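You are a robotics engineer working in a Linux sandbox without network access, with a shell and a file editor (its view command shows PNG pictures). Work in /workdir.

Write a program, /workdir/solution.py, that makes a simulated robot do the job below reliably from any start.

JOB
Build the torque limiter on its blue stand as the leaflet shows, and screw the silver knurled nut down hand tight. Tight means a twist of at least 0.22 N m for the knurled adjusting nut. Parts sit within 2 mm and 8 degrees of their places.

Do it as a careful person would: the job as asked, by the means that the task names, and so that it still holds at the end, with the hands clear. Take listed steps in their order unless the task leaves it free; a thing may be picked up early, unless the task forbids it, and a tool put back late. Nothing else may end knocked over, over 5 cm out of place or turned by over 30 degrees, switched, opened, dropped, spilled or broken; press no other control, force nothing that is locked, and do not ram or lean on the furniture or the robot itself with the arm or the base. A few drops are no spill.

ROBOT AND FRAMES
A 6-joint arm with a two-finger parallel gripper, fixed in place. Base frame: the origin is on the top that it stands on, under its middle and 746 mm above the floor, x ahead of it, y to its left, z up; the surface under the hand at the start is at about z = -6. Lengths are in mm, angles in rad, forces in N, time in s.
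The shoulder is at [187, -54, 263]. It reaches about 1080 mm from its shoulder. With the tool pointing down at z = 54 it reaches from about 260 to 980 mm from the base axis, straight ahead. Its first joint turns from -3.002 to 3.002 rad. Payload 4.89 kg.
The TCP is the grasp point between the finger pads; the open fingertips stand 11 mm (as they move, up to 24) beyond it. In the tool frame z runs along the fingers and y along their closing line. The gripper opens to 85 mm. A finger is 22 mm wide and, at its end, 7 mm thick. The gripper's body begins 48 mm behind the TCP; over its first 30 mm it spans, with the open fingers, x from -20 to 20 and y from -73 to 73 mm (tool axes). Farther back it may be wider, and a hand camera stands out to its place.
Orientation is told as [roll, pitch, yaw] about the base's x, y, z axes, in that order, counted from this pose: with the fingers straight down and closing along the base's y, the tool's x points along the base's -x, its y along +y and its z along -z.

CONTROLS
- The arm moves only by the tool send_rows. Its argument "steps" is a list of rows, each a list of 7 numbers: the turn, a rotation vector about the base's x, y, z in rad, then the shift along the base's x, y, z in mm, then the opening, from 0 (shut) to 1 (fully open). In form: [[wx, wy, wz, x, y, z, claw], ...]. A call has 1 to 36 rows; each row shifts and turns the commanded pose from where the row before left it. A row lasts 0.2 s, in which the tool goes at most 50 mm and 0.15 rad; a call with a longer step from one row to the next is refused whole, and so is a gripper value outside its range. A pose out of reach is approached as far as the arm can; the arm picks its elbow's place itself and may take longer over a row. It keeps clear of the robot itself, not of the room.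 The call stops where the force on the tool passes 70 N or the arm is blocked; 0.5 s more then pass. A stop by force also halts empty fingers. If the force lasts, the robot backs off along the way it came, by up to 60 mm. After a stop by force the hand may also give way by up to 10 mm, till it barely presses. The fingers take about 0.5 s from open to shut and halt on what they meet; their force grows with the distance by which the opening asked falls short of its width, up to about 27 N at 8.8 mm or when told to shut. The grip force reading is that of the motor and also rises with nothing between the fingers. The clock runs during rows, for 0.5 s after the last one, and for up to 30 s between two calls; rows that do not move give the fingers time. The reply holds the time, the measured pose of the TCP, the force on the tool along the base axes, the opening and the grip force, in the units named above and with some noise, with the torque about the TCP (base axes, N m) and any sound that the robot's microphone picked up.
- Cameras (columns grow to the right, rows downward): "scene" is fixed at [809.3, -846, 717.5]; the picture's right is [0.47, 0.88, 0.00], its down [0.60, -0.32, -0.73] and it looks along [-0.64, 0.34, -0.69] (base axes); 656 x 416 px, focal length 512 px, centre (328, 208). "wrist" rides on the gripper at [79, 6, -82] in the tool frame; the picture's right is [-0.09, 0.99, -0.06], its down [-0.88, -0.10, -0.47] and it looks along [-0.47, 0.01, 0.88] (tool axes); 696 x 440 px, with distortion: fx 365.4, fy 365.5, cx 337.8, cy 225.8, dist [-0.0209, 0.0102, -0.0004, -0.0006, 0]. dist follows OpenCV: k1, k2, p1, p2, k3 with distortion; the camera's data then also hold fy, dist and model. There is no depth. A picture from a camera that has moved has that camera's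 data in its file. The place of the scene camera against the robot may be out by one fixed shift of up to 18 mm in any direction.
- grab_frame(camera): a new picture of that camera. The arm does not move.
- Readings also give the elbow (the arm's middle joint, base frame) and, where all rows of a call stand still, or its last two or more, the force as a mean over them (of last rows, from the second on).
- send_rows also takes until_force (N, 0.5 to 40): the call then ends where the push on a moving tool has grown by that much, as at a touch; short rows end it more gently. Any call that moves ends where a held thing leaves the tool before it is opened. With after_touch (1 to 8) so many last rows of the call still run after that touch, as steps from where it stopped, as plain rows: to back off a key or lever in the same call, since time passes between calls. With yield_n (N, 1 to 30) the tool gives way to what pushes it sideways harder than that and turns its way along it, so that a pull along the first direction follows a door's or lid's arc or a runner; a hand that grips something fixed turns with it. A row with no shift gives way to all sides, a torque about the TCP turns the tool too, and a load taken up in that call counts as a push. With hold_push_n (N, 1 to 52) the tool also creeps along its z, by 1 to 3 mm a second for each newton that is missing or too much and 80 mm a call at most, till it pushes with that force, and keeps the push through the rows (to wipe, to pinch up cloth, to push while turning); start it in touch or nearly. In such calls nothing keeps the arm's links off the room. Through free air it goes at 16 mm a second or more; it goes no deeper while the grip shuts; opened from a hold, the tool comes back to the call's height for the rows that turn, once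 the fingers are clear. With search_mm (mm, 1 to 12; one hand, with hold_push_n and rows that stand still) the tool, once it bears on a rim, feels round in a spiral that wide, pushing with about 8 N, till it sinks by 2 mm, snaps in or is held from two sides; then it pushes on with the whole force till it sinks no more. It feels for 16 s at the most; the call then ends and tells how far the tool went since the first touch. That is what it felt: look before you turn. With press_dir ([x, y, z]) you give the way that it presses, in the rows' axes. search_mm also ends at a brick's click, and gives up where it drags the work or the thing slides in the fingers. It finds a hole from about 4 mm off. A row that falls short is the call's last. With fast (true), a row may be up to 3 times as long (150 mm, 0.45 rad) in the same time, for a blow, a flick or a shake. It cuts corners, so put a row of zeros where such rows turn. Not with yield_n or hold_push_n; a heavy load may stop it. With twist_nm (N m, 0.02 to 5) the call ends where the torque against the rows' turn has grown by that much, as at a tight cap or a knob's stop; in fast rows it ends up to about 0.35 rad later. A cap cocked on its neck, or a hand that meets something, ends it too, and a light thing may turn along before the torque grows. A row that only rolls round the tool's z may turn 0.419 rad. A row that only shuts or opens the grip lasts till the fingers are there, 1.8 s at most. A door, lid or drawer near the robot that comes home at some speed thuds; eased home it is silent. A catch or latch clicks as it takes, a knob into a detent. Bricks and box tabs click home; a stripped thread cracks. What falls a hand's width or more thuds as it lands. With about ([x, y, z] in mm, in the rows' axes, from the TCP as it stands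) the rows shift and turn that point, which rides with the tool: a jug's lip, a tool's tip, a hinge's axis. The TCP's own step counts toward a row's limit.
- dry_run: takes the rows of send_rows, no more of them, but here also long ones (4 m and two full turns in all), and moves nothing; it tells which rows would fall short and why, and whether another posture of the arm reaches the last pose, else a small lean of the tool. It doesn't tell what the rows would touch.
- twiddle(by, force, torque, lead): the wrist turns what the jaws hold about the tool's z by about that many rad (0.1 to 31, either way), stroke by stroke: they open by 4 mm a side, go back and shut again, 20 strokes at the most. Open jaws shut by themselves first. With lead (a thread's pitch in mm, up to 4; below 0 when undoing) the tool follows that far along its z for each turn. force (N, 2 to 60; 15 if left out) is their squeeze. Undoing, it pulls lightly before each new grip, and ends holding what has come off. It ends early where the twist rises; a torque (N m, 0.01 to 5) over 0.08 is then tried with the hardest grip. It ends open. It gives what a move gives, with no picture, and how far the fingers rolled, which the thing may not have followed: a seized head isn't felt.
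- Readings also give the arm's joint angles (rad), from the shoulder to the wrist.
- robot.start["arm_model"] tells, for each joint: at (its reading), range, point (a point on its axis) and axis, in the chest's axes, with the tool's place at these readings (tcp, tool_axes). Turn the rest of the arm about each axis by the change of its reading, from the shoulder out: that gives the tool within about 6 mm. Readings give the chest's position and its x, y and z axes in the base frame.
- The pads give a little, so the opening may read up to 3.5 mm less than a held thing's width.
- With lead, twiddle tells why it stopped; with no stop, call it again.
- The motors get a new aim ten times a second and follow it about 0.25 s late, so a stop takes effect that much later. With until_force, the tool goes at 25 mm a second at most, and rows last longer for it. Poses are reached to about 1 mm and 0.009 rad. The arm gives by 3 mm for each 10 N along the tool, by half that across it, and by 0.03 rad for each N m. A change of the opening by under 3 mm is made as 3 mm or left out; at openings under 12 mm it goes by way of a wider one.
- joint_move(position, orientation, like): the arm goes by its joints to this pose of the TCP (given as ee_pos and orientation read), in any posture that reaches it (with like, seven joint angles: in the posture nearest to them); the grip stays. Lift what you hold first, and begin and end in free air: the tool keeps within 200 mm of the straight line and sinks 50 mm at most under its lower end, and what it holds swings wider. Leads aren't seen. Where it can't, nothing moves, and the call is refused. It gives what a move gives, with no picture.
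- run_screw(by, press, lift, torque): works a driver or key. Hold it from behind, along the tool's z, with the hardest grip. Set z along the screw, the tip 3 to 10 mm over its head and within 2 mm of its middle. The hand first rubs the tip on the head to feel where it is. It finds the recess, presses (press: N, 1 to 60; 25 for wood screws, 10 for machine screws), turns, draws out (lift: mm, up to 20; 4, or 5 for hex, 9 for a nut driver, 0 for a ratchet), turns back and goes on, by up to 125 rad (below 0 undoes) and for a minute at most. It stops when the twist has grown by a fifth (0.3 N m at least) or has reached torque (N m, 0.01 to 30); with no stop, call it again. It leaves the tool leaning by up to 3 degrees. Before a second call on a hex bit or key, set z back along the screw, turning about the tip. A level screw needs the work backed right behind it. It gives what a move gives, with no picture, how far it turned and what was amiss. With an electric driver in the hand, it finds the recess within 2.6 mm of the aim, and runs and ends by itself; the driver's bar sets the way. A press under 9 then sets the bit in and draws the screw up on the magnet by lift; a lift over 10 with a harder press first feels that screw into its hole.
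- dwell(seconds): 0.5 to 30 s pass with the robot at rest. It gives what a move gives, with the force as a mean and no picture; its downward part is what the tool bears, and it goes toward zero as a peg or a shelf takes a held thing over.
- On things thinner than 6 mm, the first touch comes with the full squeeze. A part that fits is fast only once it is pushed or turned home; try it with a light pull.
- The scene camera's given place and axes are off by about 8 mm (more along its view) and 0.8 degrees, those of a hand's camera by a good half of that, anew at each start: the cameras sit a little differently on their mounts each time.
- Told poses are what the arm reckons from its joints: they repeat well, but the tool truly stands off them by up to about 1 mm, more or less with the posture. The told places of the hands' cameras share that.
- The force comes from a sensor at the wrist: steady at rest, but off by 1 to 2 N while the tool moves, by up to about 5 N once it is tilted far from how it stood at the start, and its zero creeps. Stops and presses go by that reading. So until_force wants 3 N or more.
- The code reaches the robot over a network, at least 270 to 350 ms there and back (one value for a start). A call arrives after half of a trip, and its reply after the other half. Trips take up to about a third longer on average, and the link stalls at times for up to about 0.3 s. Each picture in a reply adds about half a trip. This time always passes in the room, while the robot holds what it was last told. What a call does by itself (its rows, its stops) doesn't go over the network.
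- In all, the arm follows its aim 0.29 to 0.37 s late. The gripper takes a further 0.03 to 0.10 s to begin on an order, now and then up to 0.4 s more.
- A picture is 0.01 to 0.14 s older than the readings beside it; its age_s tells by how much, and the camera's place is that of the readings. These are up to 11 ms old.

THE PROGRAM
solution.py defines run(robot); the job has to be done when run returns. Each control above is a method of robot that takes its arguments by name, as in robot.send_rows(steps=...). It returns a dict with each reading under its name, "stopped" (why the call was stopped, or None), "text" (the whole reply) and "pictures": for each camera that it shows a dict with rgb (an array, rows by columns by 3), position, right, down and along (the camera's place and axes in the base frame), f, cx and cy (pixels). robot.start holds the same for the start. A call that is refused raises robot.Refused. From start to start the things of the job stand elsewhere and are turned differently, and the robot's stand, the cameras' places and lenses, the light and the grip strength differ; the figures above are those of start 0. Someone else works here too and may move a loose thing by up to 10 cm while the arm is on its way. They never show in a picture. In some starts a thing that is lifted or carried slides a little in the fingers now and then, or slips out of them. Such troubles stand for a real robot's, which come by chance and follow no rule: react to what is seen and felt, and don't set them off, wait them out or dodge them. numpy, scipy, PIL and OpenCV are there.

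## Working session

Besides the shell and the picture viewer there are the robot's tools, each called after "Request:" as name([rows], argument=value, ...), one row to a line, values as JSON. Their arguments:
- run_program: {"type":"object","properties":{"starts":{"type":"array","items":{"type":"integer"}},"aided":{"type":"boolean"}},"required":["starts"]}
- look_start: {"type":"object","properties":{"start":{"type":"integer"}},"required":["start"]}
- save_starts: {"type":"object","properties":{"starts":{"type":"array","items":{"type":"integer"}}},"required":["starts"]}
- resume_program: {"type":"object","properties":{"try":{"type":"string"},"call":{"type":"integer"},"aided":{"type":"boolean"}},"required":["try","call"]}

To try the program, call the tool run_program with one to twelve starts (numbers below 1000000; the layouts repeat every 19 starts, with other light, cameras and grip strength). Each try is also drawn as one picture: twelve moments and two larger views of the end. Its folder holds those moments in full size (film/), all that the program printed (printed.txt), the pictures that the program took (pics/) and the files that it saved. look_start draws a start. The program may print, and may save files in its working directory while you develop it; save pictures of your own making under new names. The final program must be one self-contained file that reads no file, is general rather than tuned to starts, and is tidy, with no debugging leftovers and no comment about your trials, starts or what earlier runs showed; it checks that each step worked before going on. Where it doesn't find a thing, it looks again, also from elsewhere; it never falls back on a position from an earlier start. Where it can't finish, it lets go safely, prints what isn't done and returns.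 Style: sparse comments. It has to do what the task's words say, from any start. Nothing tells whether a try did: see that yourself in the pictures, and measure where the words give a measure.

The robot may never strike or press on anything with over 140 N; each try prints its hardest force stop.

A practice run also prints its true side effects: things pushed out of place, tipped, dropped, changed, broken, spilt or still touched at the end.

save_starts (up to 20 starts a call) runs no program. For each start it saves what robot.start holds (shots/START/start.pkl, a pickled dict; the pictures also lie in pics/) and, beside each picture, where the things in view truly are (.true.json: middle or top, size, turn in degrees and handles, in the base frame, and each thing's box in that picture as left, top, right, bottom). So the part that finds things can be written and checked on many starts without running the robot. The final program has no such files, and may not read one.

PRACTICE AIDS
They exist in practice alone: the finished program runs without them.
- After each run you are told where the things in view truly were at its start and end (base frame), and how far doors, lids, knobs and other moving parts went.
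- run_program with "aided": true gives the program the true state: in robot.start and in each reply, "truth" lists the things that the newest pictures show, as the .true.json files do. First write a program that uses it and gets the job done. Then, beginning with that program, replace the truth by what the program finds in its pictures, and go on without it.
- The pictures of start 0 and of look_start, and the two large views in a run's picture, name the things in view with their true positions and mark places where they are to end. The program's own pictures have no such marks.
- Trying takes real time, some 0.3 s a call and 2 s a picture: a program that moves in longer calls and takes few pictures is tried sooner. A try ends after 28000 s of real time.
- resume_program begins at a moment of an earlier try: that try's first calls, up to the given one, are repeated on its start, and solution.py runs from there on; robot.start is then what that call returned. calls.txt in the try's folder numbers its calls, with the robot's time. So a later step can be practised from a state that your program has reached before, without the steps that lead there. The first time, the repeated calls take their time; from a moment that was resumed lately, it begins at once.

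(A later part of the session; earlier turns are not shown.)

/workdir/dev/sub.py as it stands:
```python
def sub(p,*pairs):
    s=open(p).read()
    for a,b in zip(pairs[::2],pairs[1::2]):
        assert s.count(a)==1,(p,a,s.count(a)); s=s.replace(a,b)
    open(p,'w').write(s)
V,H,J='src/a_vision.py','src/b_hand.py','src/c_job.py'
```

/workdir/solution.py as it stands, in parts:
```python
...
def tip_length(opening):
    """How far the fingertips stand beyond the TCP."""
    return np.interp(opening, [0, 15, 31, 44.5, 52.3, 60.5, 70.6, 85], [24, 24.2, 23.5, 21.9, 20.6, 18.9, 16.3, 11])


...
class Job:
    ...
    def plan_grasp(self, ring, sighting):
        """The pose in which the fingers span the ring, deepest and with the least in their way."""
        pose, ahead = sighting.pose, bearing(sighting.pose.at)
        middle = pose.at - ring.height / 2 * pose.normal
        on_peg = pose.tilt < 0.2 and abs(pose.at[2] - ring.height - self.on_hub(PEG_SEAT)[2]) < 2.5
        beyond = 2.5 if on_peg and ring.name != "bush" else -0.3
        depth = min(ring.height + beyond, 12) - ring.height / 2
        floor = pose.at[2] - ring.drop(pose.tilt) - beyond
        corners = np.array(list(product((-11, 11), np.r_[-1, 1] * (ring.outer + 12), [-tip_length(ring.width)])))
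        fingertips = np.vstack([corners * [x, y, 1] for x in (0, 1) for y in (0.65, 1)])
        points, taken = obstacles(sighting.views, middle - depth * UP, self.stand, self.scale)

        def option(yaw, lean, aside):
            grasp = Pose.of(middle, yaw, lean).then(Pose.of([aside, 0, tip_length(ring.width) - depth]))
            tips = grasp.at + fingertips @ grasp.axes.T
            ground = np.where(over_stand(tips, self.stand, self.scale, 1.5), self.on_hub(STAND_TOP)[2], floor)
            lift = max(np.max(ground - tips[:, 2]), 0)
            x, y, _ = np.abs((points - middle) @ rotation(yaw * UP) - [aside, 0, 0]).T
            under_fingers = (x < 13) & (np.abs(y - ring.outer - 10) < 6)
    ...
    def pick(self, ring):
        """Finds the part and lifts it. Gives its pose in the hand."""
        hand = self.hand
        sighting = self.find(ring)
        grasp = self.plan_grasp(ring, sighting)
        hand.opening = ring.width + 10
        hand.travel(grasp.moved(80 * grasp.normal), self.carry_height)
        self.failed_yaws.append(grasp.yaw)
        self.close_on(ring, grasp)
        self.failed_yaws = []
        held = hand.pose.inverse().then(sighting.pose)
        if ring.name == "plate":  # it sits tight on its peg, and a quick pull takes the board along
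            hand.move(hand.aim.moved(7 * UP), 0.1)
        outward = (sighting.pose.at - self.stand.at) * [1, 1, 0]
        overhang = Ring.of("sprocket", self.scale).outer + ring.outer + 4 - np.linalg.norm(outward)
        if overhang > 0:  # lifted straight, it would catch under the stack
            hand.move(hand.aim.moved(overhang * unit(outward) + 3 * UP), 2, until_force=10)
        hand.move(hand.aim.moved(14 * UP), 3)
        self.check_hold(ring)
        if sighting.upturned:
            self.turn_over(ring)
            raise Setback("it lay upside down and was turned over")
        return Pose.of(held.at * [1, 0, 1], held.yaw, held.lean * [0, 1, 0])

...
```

```bash
cd /workdir && cat > /tmp/e.py <<'EOF'
exec(open('dev/sub.py').read())
sub(J,'''        corners = np.array(list(product((-11, 11), np.r_[-1, 1] * (ring.outer + 12), [-tip_length(ring.width)])))
        fingertips = np.vstack([corners * [x, y, 1] for x in (0, 1) for y in (0.65, 1)])
''','''        across = np.array([-1, -0.65, 0.65, 1]) * (ring.outer + 12)
        fingertips = np.array(list(product((-11, 0, 11), across, [-tip_length(ring.width)])))
''','''        if ring.name == "plate":  # it sits tight on its peg, and a quick pull takes the board along
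''','''        if ring.name == "plate":  # it sits tight on its peg, so it is eased off
''','''  # lifted straight, it would catch under the stack''','''  # out from under the stack first''')
EOF
python3 /tmp/e.py; cat src/*.py > solution.py; awk 'length>120{print FNR": "length}' solution.py; python3 - <<'EOF'
import ast,re,collections
s=open('/workdir/solution.py').read(); t=ast.parse(s)
loads=collections.Counter([n.id for n in ast.walk(t) if isinstance(n,ast.Name) and isinstance(n.ctx,ast.Load)]+[n.attr for n in ast.walk(t) if isinstance(n,ast.Attribute) and isinstance(n.ctx,ast.Load)])
for n in ast.walk(t):
    if isinstance(n,(ast.FunctionDef,ast.ClassDef)) and not loads[n.name]: print('unused def',n.name)
    if isinstance(n,ast.alias) and not loads[n.asname or n.name]: print('unused import',n.name)
    if isinstance(n,ast.Attribute) and isinstance(n.ctx,ast.Store) and not loads[n.attr]: print('unused attr',n.attr)
    if isinstance(n,ast.FunctionDef):
        l={m.id for m in ast.walk(n) if isinstance(m,ast.Name) and isinstance(m.ctx,ast.Load)}
        for m in ast.walk(n):
            name=m.id if isinstance(m,ast.Name) and isinstance(m.ctx,ast.Store) else m.arg if isinstance(m,ast.arg) else None
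            if name and name not in l and name not in('_','self'): print('unused',name,'in',n.name)
for n in t.body:
    if isinstance(n,ast.Assign):
        for m in ast.walk(n.targets[0]):
            if isinstance(m,ast.Name) and not loads[m.id]: print('unused const',m.id)
EOF
grep -n "open(\|pickle\|truth" solution.py; sed -n '/def pick/,/def grasp_on_shaft/p' solution.py; md5sum solution.py
```

```text
unused def run
unused def __init__
unused def __init__
unused def __init__
    def pick(self, ring):
        """Finds the part and lifts it. Gives its pose in the hand."""
        hand = self.hand
        sighting = self.find(ring)
        grasp = self.plan_grasp(ring, sighting)
        hand.opening = ring.width + 10
        hand.travel(grasp.moved(80 * grasp.normal), self.carry_height)
        self.failed_yaws.append(grasp.yaw)
        self.close_on(ring, grasp)
        self.failed_yaws = []
        held = hand.pose.inverse().then(sighting.pose)
        if ring.name == "plate":  # it sits tight on its peg, so it is eased off
            hand.move(hand.aim.moved(7 * UP), 0.1)
        outward = (sighting.pose.at - self.stand.at) * [1, 1, 0]
        overhang = Ring.of("sprocket", self.scale).outer + ring.outer + 4 - np.linalg.norm(outward)
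        if overhang > 0:  # out from under the stack first
            hand.move(hand.aim.moved(overhang * unit(outward) + 3 * UP), 2, until_force=10)
        hand.move(hand.aim.moved(14 * UP), 3)
        self.check_hold(ring)
        if sighting.upturned:
            self.turn_over(ring)
            raise Setback("it lay upside down and was turned over")
        return Pose.of(held.at * [1, 0, 1], held.yaw, held.lean * [0, 1, 0])

    def turning_spot(self):
        """The corner of the stand's foot, facing outward, where the hand has most room to lean."""
        foot, paper = Pose(self.on_hub(STAND_TOP), self.stand.axes), nearest_leaflet([self.scene], self.stand.at)
        free_side = sum(unit(place - foot.at) for place in [self.scene.at, *self.boards[:1]])
        if paper is not None:
            free_side += unit(foot.at - paper)

        def cost(spot):
            poses = [spot.then(Pose.of(10 * UP, 0, (0, lean, 0))).then(Pose.of(25 * UP)) for lean in TURNING_LEANS]
            wound_up = abs(wrap(spot.yaw - bearing(spot.at))) > 2.9
            cramped = np.linalg.norm(spot.at + 230 * spot.axes[:, 0]) < 450
            return (max(self.crowding(pose, foot.at, paper) for pose in poses) + 40 * (wound_up or cramped)
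                    - 2 * spot.axes[:, 0] @ free_side)

        corners = (STAND_HALF * self.scale - 20) * list(product((-1, 1), (-1, 1)))
        return min((foot.then(Pose.of([x, y, 0], np.arctan2(y, x) + turn))
                    for x, y in corners for turn in (-0.3, 0, 0.3)), key=cost)

    def turn_over(self, nut):
        """Lays the held nut down and turns it over: on to its rim, and from there on to its boss."""
        self.check_stand()
        hand, spot, (back, forth) = self.hand, self.turning_spot(), TURNING_LEANS

        def grasp(lean, height):
            return spot.then(Pose.of(height * UP, 0, (0, lean, 0))).then(Pose.of((tip_length(nut.width) - 4) * UP))

        hand.travel(grasp(0, 70), self.carry_height)
        hand.move(grasp(0, nut.height / 2), 3, until_force=8)
        hand.grip(nut.width + 10)
        for height in (nut.height / 2 + 0.5, nut.outer - 3):
            hand.move(grasp(back, height + 4), until_force=20)
            self.close_on(nut, grasp(back, height))
            hand.move(grasp(back, 35), 5)
            if hand.move(grasp(forth, 35), until_force=20) or hand.pose.tilt < forth - 0.1:
                hand.move(grasp(0, 35))
                raise Setback("there is no room to turn it over")
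            hand.move(grasp(forth, 10), 2, until_force=5)
            hand.grip(nut.width + 10)
        hand.move(grasp(0, 70))

    def grasp_on_shaft(self, ring, top, yaw):
2e269e2350739c312ed7885b4147a416  solution.py
```

Request:
run_program(starts=[206,207,208,209,210,211,212,213,214,215,216,217])

```text
start 206: the program ran to its end; ended at 650 s after 255 calls; force stops 0; side effects: none; picture: runs/035_start206/film.png
truly, at the start (base frame, mm): limiter stand middle [767.0, -417.0, 39.0], turned 70.0 degrees; friction lining middle [546.0, -378.0, 25.0], turned -28.0 degrees; bronze centre bush middle [485.0, -307.0, 26.0], turned -59.0 degrees; plate sprocket middle [619.0, -316.0, 26.0], turned -45.0 degrees; friction lining middle [690.0, -251.0, 25.0], turned 115.0 degrees; pressure plate middle [558.0, -245.0, 26.0], turned -7.0 degrees; knurled adjusting nut middle [481.0, -384.0, 16.0], turned -173.0 degrees
truly, at the end (base frame, mm): limiter stand middle [767.0, -417.0, 39.0], turned 70.0 degrees; plate sprocket middle [767.0, -417.0, 58.0], turned -50.0 degrees; friction lining middle [767.0, -417.0, 63.0], turned 107.0 degrees; pressure plate middle [767.0, -417.0, 68.0], turned 70.0 degrees; knurled adjusting nut middle [767.0, -417.0, 80.0], turned -172.0 degrees; coupling stand middle [895.0, -560.0, 45.0], turned -39.0 degrees; parts board middle [588.0, -281.0, 12.0], turned -49.0 degrees; limiter leaflet middle [828.0, -113.0, 135.0], turned -43.0 degrees; upper coupling hub middle [998.0, -668.0, 26.0], turned -43.0 degrees; coupling leaflet middle [1172.0, -434.0, 135.0], turned -43.0 degrees; parts board middle [1003.0, -732.0, 8.0], turned -43.0 degrees; scrap tray middle [1115.0, -612.0, 9.0], turned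 -43.0 degrees
The torque limiter is built and its nut is tight.

start 207: the program ran to its end; ended at 1154 s after 436 calls; force stops 0; side effects: none; picture: runs/035_start207/film.png
truly, at the start (base frame, mm): limiter stand middle [909.0, 52.0, 32.0], turned -142.0 degrees; friction lining middle [714.0, -95.0, 20.0], turned 178.0 degrees; bronze centre bush middle [630.0, -102.0, 21.0], turned 8.0 degrees; plate sprocket middle [706.0, -10.0, 21.0], turned -170.0 degrees; friction lining middle [698.0, 71.0, 20.0], turned -173.0 degrees; pressure plate middle [623.0, -18.0, 21.0], turned -132.0 degrees; knurled adjusting nut middle [708.0, -173.0, 3.0], turned -111.0 degrees
truly, at the end (base frame, mm): limiter stand middle [908.0, 52.0, 32.0], turned -141.0 degrees; plate sprocket middle [909.0, 52.0, 48.0], turned -81.0 degrees; friction lining middle [909.0, 51.0, 53.0], turned 171.0 degrees; pressure plate middle [909.0, 51.0, 58.0], turned -143.0 degrees; knurled adjusting nut middle [908.0, 52.0, 68.0], turned 134.0 degrees; coupling stand middle [1096.0, 78.0, 45.0], turned 14.0 degrees; parts board middle [663.0, -21.0, 8.0], turned 5.0 degrees; limiter leaflet middle [702.0, 276.0, 126.0], turned 13.0 degrees; upper coupling hub middle [1249.0, 116.0, 27.0], turned 14.0 degrees; new spider middle [1271.0, 30.0, 17.0], turned 14.0 degrees; coupling leaflet middle [1147.0, 388.0, 126.0], turned 14.0 degrees; parts board middle [1306.0, 84.0, 6.0], turned 14.0 degrees
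The bush has to be taken again: stopped in row 3: the held thing left the tool; the commanded pose is now the measured one
The sprocket has to be taken again: stopped in row 3: the held thing left the tool; the commanded pose is now the measured one
The sprocket has to be taken again: it isn't between the fingers
The sprocket has to be taken again: stopped in row 3: the held thing left the tool; the commanded pose is now the measured one
The sprocket has to be taken again: it isn't between the fingers
The lining has to be taken again: it isn't between the fingers
The lining has to be taken again: it sat badly in the fingers and was laid down
The torque limiter is built and its nut is tight.

start 208: the program ran to its end; ended at 612 s after 249 calls; force stops 0; side effects: none; picture: runs/035_start208/film.png
truly, at the start (base frame, mm): limiter stand middle [69.0, 881.0, 36.0], turned 18.0 degrees; friction lining middle [186.0, 673.0, 23.0], turned -88.0 degrees; bronze centre bush middle [185.0, 584.0, 23.0], turned -73.0 degrees; plate sprocket middle [97.0, 675.0, 24.0], turned 71.0 degrees; friction lining middle [94.0, 584.0, 23.0], turned -83.0 degrees; pressure plate middle [8.0, 677.0, 24.0], turned 125.0 degrees; knurled adjusting nut middle [271.0, 662.0, 5.0], turned -63.0 degrees; parts board middle [96.0, 630.0, 10.0], turned 89.0 degrees
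truly, at the end (base frame, mm): limiter stand middle [69.0, 881.0, 36.0], turned 18.0 degrees; friction lining middle [69.0, 881.0, 58.0], turned -98.0 degrees; plate sprocket middle [69.0, 881.0, 53.0], turned 75.0 degrees; pressure plate middle [69.0, 881.0, 63.0], turned -162.0 degrees; knurled adjusting nut middle [69.0, 881.0, 74.0], turned -26.0 degrees; coupling stand middle [76.0, 1059.0, 45.0], turned 94.0 degrees; parts board middle [96.0, 630.0, 10.0], turned 89.0 degrees; limiter leaflet middle [-183.0, 699.0, 129.0], turned 95.0 degrees; upper coupling hub middle [66.0, 1218.0, 26.0], turned 94.0 degrees; new spider middle [151.0, 1225.0, 17.0], turned 94.0 degrees; coupling leaflet middle [-221.0, 1161.0, 129.0], turned 94.0 degrees; parts board middle [105.0, 1267.0, 7.0], turned 94.0 degrees; scrap tray middle [-59.0, 1254.0, 8.0], turned 94.0 degrees
The torque limiter is built and its nut is tight.

start 209: the program ran to its end; ended at 628 s after 263 calls; force stops 0; side effects: none; picture: runs/035_start209/film.png
truly, at the start (base frame, mm): limiter stand middle [174.0, -526.0, 34.0], turned -176.0 degrees; friction lining middle [406.0, -602.0, 20.0], turned -40.0 degrees; bronze centre bush middle [471.0, -666.0, 21.0], turned -32.0 degrees; plate sprocket middle [343.0, -666.0, 21.0], turned -45.0 degrees; friction lining middle [406.0, -730.0, 20.0], turned 155.0 degrees; pressure plate middle [279.0, -733.0, 21.0], turned -32.0 degrees; knurled adjusting nut middle [110.0, -666.0, 2.0], turned 91.0 degrees
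truly, at the end (base frame, mm): limiter stand middle [174.0, -526.0, 34.0], turned -176.0 degrees; friction lining middle [174.0, -526.0, 56.0], turned -56.0 degrees; plate sprocket middle [174.0, -527.0, 51.0], turned -55.0 degrees; pressure plate middle [174.0, -526.0, 61.0], turned 4.0 degrees; knurled adjusting nut middle [174.0, -526.0, 72.0], turned 116.0 degrees; coupling stand middle [24.0, -415.0, 43.0], turned 138.0 degrees; parts board middle [375.0, -698.0, 7.0], turned 135.0 degrees; limiter leaflet middle [82.0, -859.0, 128.0], turned 137.0 degrees; upper coupling hub middle [-92.0, -307.0, 24.0], turned 138.0 degrees; new spider middle [-34.0, -243.0, 14.0], turned 138.0 degrees; parts board middle [-97.0, -244.0, 4.0], turned 138.0 degrees
The torque limiter is built and its nut is tight.

start 210: the program ran to its end; ended at 633 s after 255 calls; force stops 0; side effects: none; picture: runs/035_start210/film.png
truly, at the start (base frame, mm): limiter stand middle [548.0, -229.0, 38.0], turned -133.0 degrees; friction lining middle [724.0, -195.0, 24.0], turned -15.0 degrees; bronze centre bush middle [820.0, -188.0, 25.0], turned -4.0 degrees; plate sprocket middle [731.0, -291.0, 25.0], turned -177.0 degrees; friction lining middle [826.0, -283.0, 24.0], turned 25.0 degrees; pressure plate middle [739.0, -388.0, 25.0], turned 53.0 degrees; knurled adjusting nut middle [863.0, -425.0, 18.0], turned 145.0 degrees; coupling stand middle [388.0, -332.0, 47.0], turned 136.0 degrees; new spider middle [200.0, -217.0, 18.0], turned 176.0 degrees; upper coupling hub middle [193.0, -307.0, 25.0], turned 176.0 degrees; parts board middle [149.0, -258.0, 7.0], turned 176.0 degrees; cracked spider middle [102.0, -207.0, 18.0], turned 176.0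 degrees; scrap tray middle [136.0, -423.0, 9.0], turned 176.0 degrees
truly, at the end (base frame, mm): limiter stand middle [548.0, -229.0, 38.0], turned -133.0 degrees; friction lining middle [548.0, -229.0, 62.0], turned -24.0 degrees; plate sprocket middle [549.0, -229.0, 57.0], turned 168.0 degrees; pressure plate middle [548.0, -229.0, 68.0], turned 48.0 degrees; knurled adjusting nut middle [548.0, -229.0, 79.0], turned -90.0 degrees; coupling stand middle [388.0, -332.0, 47.0], turned 136.0 degrees; parts board middle [779.0, -288.0, 11.0], turned -176.0 degrees; new spider middle [200.0, -217.0, 18.0], turned 176.0 degrees; limiter leaflet middle [673.0, -603.0, 136.0], turned 176.0 degrees; parts board middle [149.0, -258.0, 7.0], turned 176.0 degrees
The torque limiter is built and its nut is tight.

start 211: the program ran to its end; ended at 645 s after 245 calls; force stops 0; side effects: none; picture: runs/035_start211/film.png
truly, at the start (base frame, mm): limiter stand middle [722.0, -441.0, 34.0], turned 37.0 degrees; friction lining middle [633.0, -296.0, 20.0], turned 173.0 degrees; bronze centre bush middle [451.0, -394.0, 21.0], turned 136.0 degrees; plate sprocket middle [580.0, -370.0, 22.0], turned -19.0 degrees; friction lining middle [505.0, -317.0, 20.0], turned 128.0 degrees; pressure plate middle [529.0, -448.0, 22.0], turned -29.0 degrees; knurled adjusting nut middle [502.0, -515.0, 2.0], turned -49.0 degrees; lid middle [362.0, 130.0, 145.0], turned -66.0 degrees; wooden mallet middle [473.0, -29.0, 25.0], turned 64.0 degrees; bench oil can middle [362.0, 130.0, 74.0], turned -66.0 degrees; parts board middle [543.0, -344.0, 8.0], turned -35.0 degrees; limiter leaflet middle [780.0, -145.0, 132.0], turned -33.0 degrees
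truly, at the end (base frame, mm): limiter stand middle [722.0, -441.0, 34.0], turned 37.0 degrees; friction lining middle [722.0, -442.0, 58.0], turned 166.0 degrees; plate sprocket middle [722.0, -442.0, 52.0], turned -24.0 degrees; pressure plate middle [722.0, -442.0, 63.0], turned 37.0 degrees; knurled adjusting nut middle [722.0, -441.0, 74.0], turned -60.0 degrees; parts board middle [543.0, -345.0, 8.0], turned -35.0 degrees; coupling stand middle [869.0, -598.0, 43.0], turned 6.0 degrees; limiter leaflet middle [780.0, -145.0, 132.0], turned -33.0 degrees; new spider middle [1005.0, -733.0, 13.0], turned -33.0 degrees
The torque limiter is built and its nut is tight.

start 212: the program ran to its end; ended at 654 s after 247 calls; force stops 0; side effects: none; picture: runs/035_start212/film.png
truly, at the start (base frame, mm): limiter stand middle [113.0, 828.0, 38.0], turned -129.0 degrees; friction lining middle [-41.0, 611.0, 24.0], turned 89.0 degrees; bronze centre bush middle [148.0, 519.0, 24.0], turned -91.0 degrees; plate sprocket middle [51.0, 612.0, 25.0], turned -113.0 degrees; friction lining middle [53.0, 517.0, 24.0], turned -107.0 degrees; pressure plate middle [147.0, 614.0, 25.0], turned 125.0 degrees; knurled adjusting nut middle [232.0, 578.0, 5.0], turned -161.0 degrees; limiter leaflet middle [-225.0, 642.0, 122.0], turned 95.0 degrees; wooden mallet middle [-117.0, 364.0, 26.0], turned -175.0 degrees; lid middle [-192.0, 146.0, 143.0], turned 137.0 degrees; parts board middle [53.0, 565.0, 10.0], turned 91.0 degrees; bench oil can middle [-192.0, 146.0, 74.0], turned 137.0 degrees
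truly, at the end (base frame, mm): limiter stand middle [113.0, 827.0, 38.0], turned -129.0 degrees; friction lining middle [113.0, 827.0, 61.0], turned 76.0 degrees; plate sprocket middle [114.0, 828.0, 56.0], turned -110.0 degrees; pressure plate middle [113.0, 828.0, 67.0], turned 50.0 degrees; knurled adjusting nut middle [113.0, 827.0, 78.0], turned 18.0 degrees; coupling stand middle [-10.0, 1004.0, 46.0], turned 66.0 degrees; parts board middle [50.0, 566.0, 10.0], turned 91.0 degrees; limiter leaflet middle [-225.0, 642.0, 122.0], turned 95.0 degrees; upper coupling hub middle [-1.0, 1186.0, 25.0], turned 97.0 degrees
The nut has to be taken again: it isn't between the fingers
The torque limiter is built and its nut is tight.

start 213: the program ran to its end; ended at 595 s after 230 calls; force stops 0; side effects: none; picture: runs/035_start213/film.png
truly, at the start (base frame, mm): limiter stand middle [434.0, -263.0, 42.0], turned -99.0 degrees; friction lining middle [665.0, -261.0, 28.0], turned -165.0 degrees; bronze centre bush middle [761.0, -270.0, 29.0], turned 158.0 degrees; plate sprocket middle [656.0, -355.0, 29.0], turned -25.0 degrees; friction lining middle [644.0, -452.0, 28.0], turned 0.0 degrees; pressure plate middle [751.0, -365.0, 29.0], turned -144.0 degrees; knurled adjusting nut middle [773.0, -492.0, 21.0], turned -150.0 degrees; parts board middle [703.0, -361.0, 14.0], turned 174.0 degrees; coupling stand middle [255.0, -346.0, 50.0], turned -172.0 degrees; limiter leaflet middle [580.0, -619.0, 126.0], turned 176.0 degrees
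truly, at the end (base frame, mm): limiter stand middle [433.0, -262.0, 42.0], turned -99.0 degrees; friction lining middle [434.0, -263.0, 66.0], turned -177.0 degrees; plate sprocket middle [433.0, -262.0, 61.0], turned -39.0 degrees; pressure plate middle [433.0, -263.0, 71.0], turned -99.0 degrees; knurled adjusting nut middle [433.0, -262.0, 83.0], turned 174.0 degrees; coupling stand middle [255.0, -346.0, 50.0], turned -172.0 degrees; parts board middle [703.0, -360.0, 14.0], turned 174.0 degrees; limiter leaflet middle [580.0, -619.0, 126.0], turned 176.0 degrees; upper coupling hub middle [56.0, -281.0, 29.0], turned 174.0 degrees; new spider middle [64.0, -202.0, 19.0], turned 174.0 degrees
The torque limiter is built and its nut is tight.

start 214: the program ran to its end; ended at 625 s after 251 calls; force stops 0; side effects: none; picture: runs/035_start214/film.png
truly, at the start (base frame, mm): limiter stand middle [871.0, -78.0, 33.0], turned -160.0 degrees; friction lining middle [710.0, 31.0, 20.0], turned 180.0 degrees; bronze centre bush middle [619.0, -135.0, 21.0], turned -164.0 degrees; plate sprocket middle [708.0, -55.0, 21.0], turned 167.0 degrees; friction lining middle [623.0, -51.0, 20.0], turned -170.0 degrees; pressure plate middle [703.0, -139.0, 21.0], turned 21.0 degrees; knurled adjusting nut middle [893.0, -190.0, 3.0], turned -145.0 degrees
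truly, at the end (base frame, mm): limiter stand middle [870.0, -78.0, 33.0], turned -160.0 degrees; plate sprocket middle [870.0, -78.0, 49.0], turned 161.0 degrees; friction lining middle [870.0, -78.0, 54.0], turned -171.0 degrees; pressure plate middle [870.0, -78.0, 58.0], turned 21.0 degrees; knurled adjusting nut middle [870.0, -78.0, 69.0], turned 42.0 degrees; coupling stand middle [1071.0, -106.0, 47.0], turned -17.0 degrees; parts board middle [665.0, -52.0, 9.0], turned -3.0 degrees; limiter leaflet middle [764.0, 195.0, 120.0], turned -8.0 degrees
The torque limiter is built and its nut is tight.

start 215: the program ran to its end; ended at 1301 s after 368 calls; force stops 0; side effects: none; picture: runs/035_start215/film.png
truly, at the start (base frame, mm): limiter stand middle [618.0, -668.0, 40.0], turned 24.0 degrees; friction lining middle [568.0, -528.0, 26.0], turned -86.0 degrees; bronze centre bush middle [359.0, -523.0, 27.0], turned -78.0 degrees; plate sprocket middle [483.0, -567.0, 27.0], turned 119.0 degrees; friction lining middle [399.0, -606.0, 26.0], turned 123.0 degrees; pressure plate middle [444.0, -483.0, 27.0], turned 163.0 degrees; knurled adjusting nut middle [646.0, -532.0, 8.0], turned 145.0 degrees; parts board middle [463.0, -524.0, 13.0], turned -64.0 degrees
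truly, at the end (base frame, mm): limiter stand middle [618.0, -668.0, 40.0], turned 24.0 degrees; plate sprocket middle [618.0, -669.0, 58.0], turned 104.0 degrees; friction lining middle [618.0, -668.0, 63.0], turned 91.0 degrees; pressure plate middle [618.0, -668.0, 68.0], turned -156.0 degrees; knurled adjusting nut middle [618.0, -668.0, 80.0], turned -77.0 degrees; coupling stand middle [774.0, -818.0, 50.0], turned -49.0 degrees; parts board middle [462.0, -524.0, 13.0], turned -64.0 degrees; limiter leaflet middle [737.0, -405.0, 129.0], turned -44.0 degrees; new spider middle [838.0, -1004.0, 18.0], turned -44.0 degrees
The nut has to be taken again: stopped in row 5: the held thing left the tool; the commanded pose is now the measured one
The torque limiter is built and its nut is tight.

start 216: the program ran to its end; ended at 634 s after 258 calls; force stops 0; side effects: none; picture: runs/035_start216/film.png
truly, at the start (base frame, mm): limiter stand middle [226.0, 462.0, 35.0], turned -113.0 degrees; friction lining middle [164.0, 634.0, 22.0], turned 75.0 degrees; bronze centre bush middle [181.0, 719.0, 23.0], turned -116.0 degrees; plate sprocket middle [251.0, 618.0, 23.0], turned 64.0 degrees; friction lining middle [267.0, 704.0, 22.0], turned -97.0 degrees; pressure plate middle [338.0, 604.0, 23.0], turned 86.0 degrees; knurled adjusting nut middle [242.0, 817.0, 5.0], turned -43.0 degrees; parts board middle [259.0, 661.0, 10.0], turned -100.0 degrees; limiter leaflet middle [533.0, 603.0, 132.0], turned -93.0 degrees
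truly, at the end (base frame, mm): limiter stand middle [226.0, 461.0, 35.0], turned -113.0 degrees; plate sprocket middle [226.0, 462.0, 52.0], turned 47.0 degrees; friction lining middle [226.0, 461.0, 57.0], turned -102.0 degrees; pressure plate middle [226.0, 462.0, 62.0], turned 66.0 degrees; knurled adjusting nut middle [226.0, 461.0, 73.0], turned -97.0 degrees; coupling stand middle [276.0, 273.0, 47.0], turned -81.0 degrees; parts board middle [258.0, 661.0, 10.0], turned -100.0 degrees; limiter leaflet middle [533.0, 603.0, 132.0], turned -93.0 degrees; upper coupling hub middle [278.0, 101.0, 28.0], turned -89.0 degrees; new spider middle [193.0, 99.0, 17.0], turned -89.0 degrees; parts board middle [236.0, 55.0, 7.0], turned -89.0 degrees
The torque limiter is built and its nut is tight.

start 217: the program ran to its end; ended at 605 s after 247 calls; force stops 0; side effects: none; picture: runs/035_start217/film.png
truly, at the start (base frame, mm): limiter stand middle [641.0, -550.0, 32.0], turned 37.0 degrees; friction lining middle [373.0, -602.0, 18.0], turned -50.0 degrees; bronze centre bush middle [315.0, -531.0, 19.0], turned 125.0 degrees; plate sprocket middle [444.0, -546.0, 19.0], turned -66.0 degrees; friction lining middle [516.0, -486.0, 18.0], turned -57.0 degrees; pressure plate middle [386.0, -474.0, 19.0], turned -25.0 degrees; knurled adjusting nut middle [350.0, -386.0, 0.0], turned -135.0 degrees
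truly, at the end (base frame, mm): limiter stand middle [641.0, -550.0, 32.0], turned 37.0 degrees; plate sprocket middle [641.0, -550.0, 50.0], turned -63.0 degrees; friction lining middle [641.0, -550.0, 55.0], turned -54.0 degrees; pressure plate middle [640.0, -550.0, 60.0], turned 36.0 degrees; knurled adjusting nut middle [641.0, -550.0, 71.0], turned 158.0 degrees; coupling stand middle [812.0, -622.0, 42.0], turned -42.0 degrees; parts board middle [414.0, -510.0, 6.0], turned -51.0 degrees; limiter leaflet middle [724.0, -257.0, 115.0], turned -37.0 degrees; coupling leaflet middle [1052.0, -522.0, 115.0], turned -38.0 degrees; parts board middle [908.0, -833.0, 2.0], turned -38.0 degrees; scrap tray middle [1010.0, -704.0, 4.0], turned -38.0 degrees
The torque limiter is built and its nut is tight.
```

```bash
cd /workdir && md5sum solution.py && wc -l solution.py && ls -d runs/035* && ls runs/035_start215
```

```text
2e269e2350739c312ed7885b4147a416  solution.py
1203 solution.py
runs/035_start206
runs/035_start207
runs/035_start208
runs/035_start209
runs/035_start210
runs/035_start211
runs/035_start212
runs/035_start213
runs/035_start214
runs/035_start215
runs/035_start216
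runs/035_start217
calls.txt
film
film.png
pics
printed.txt
solution.py
```

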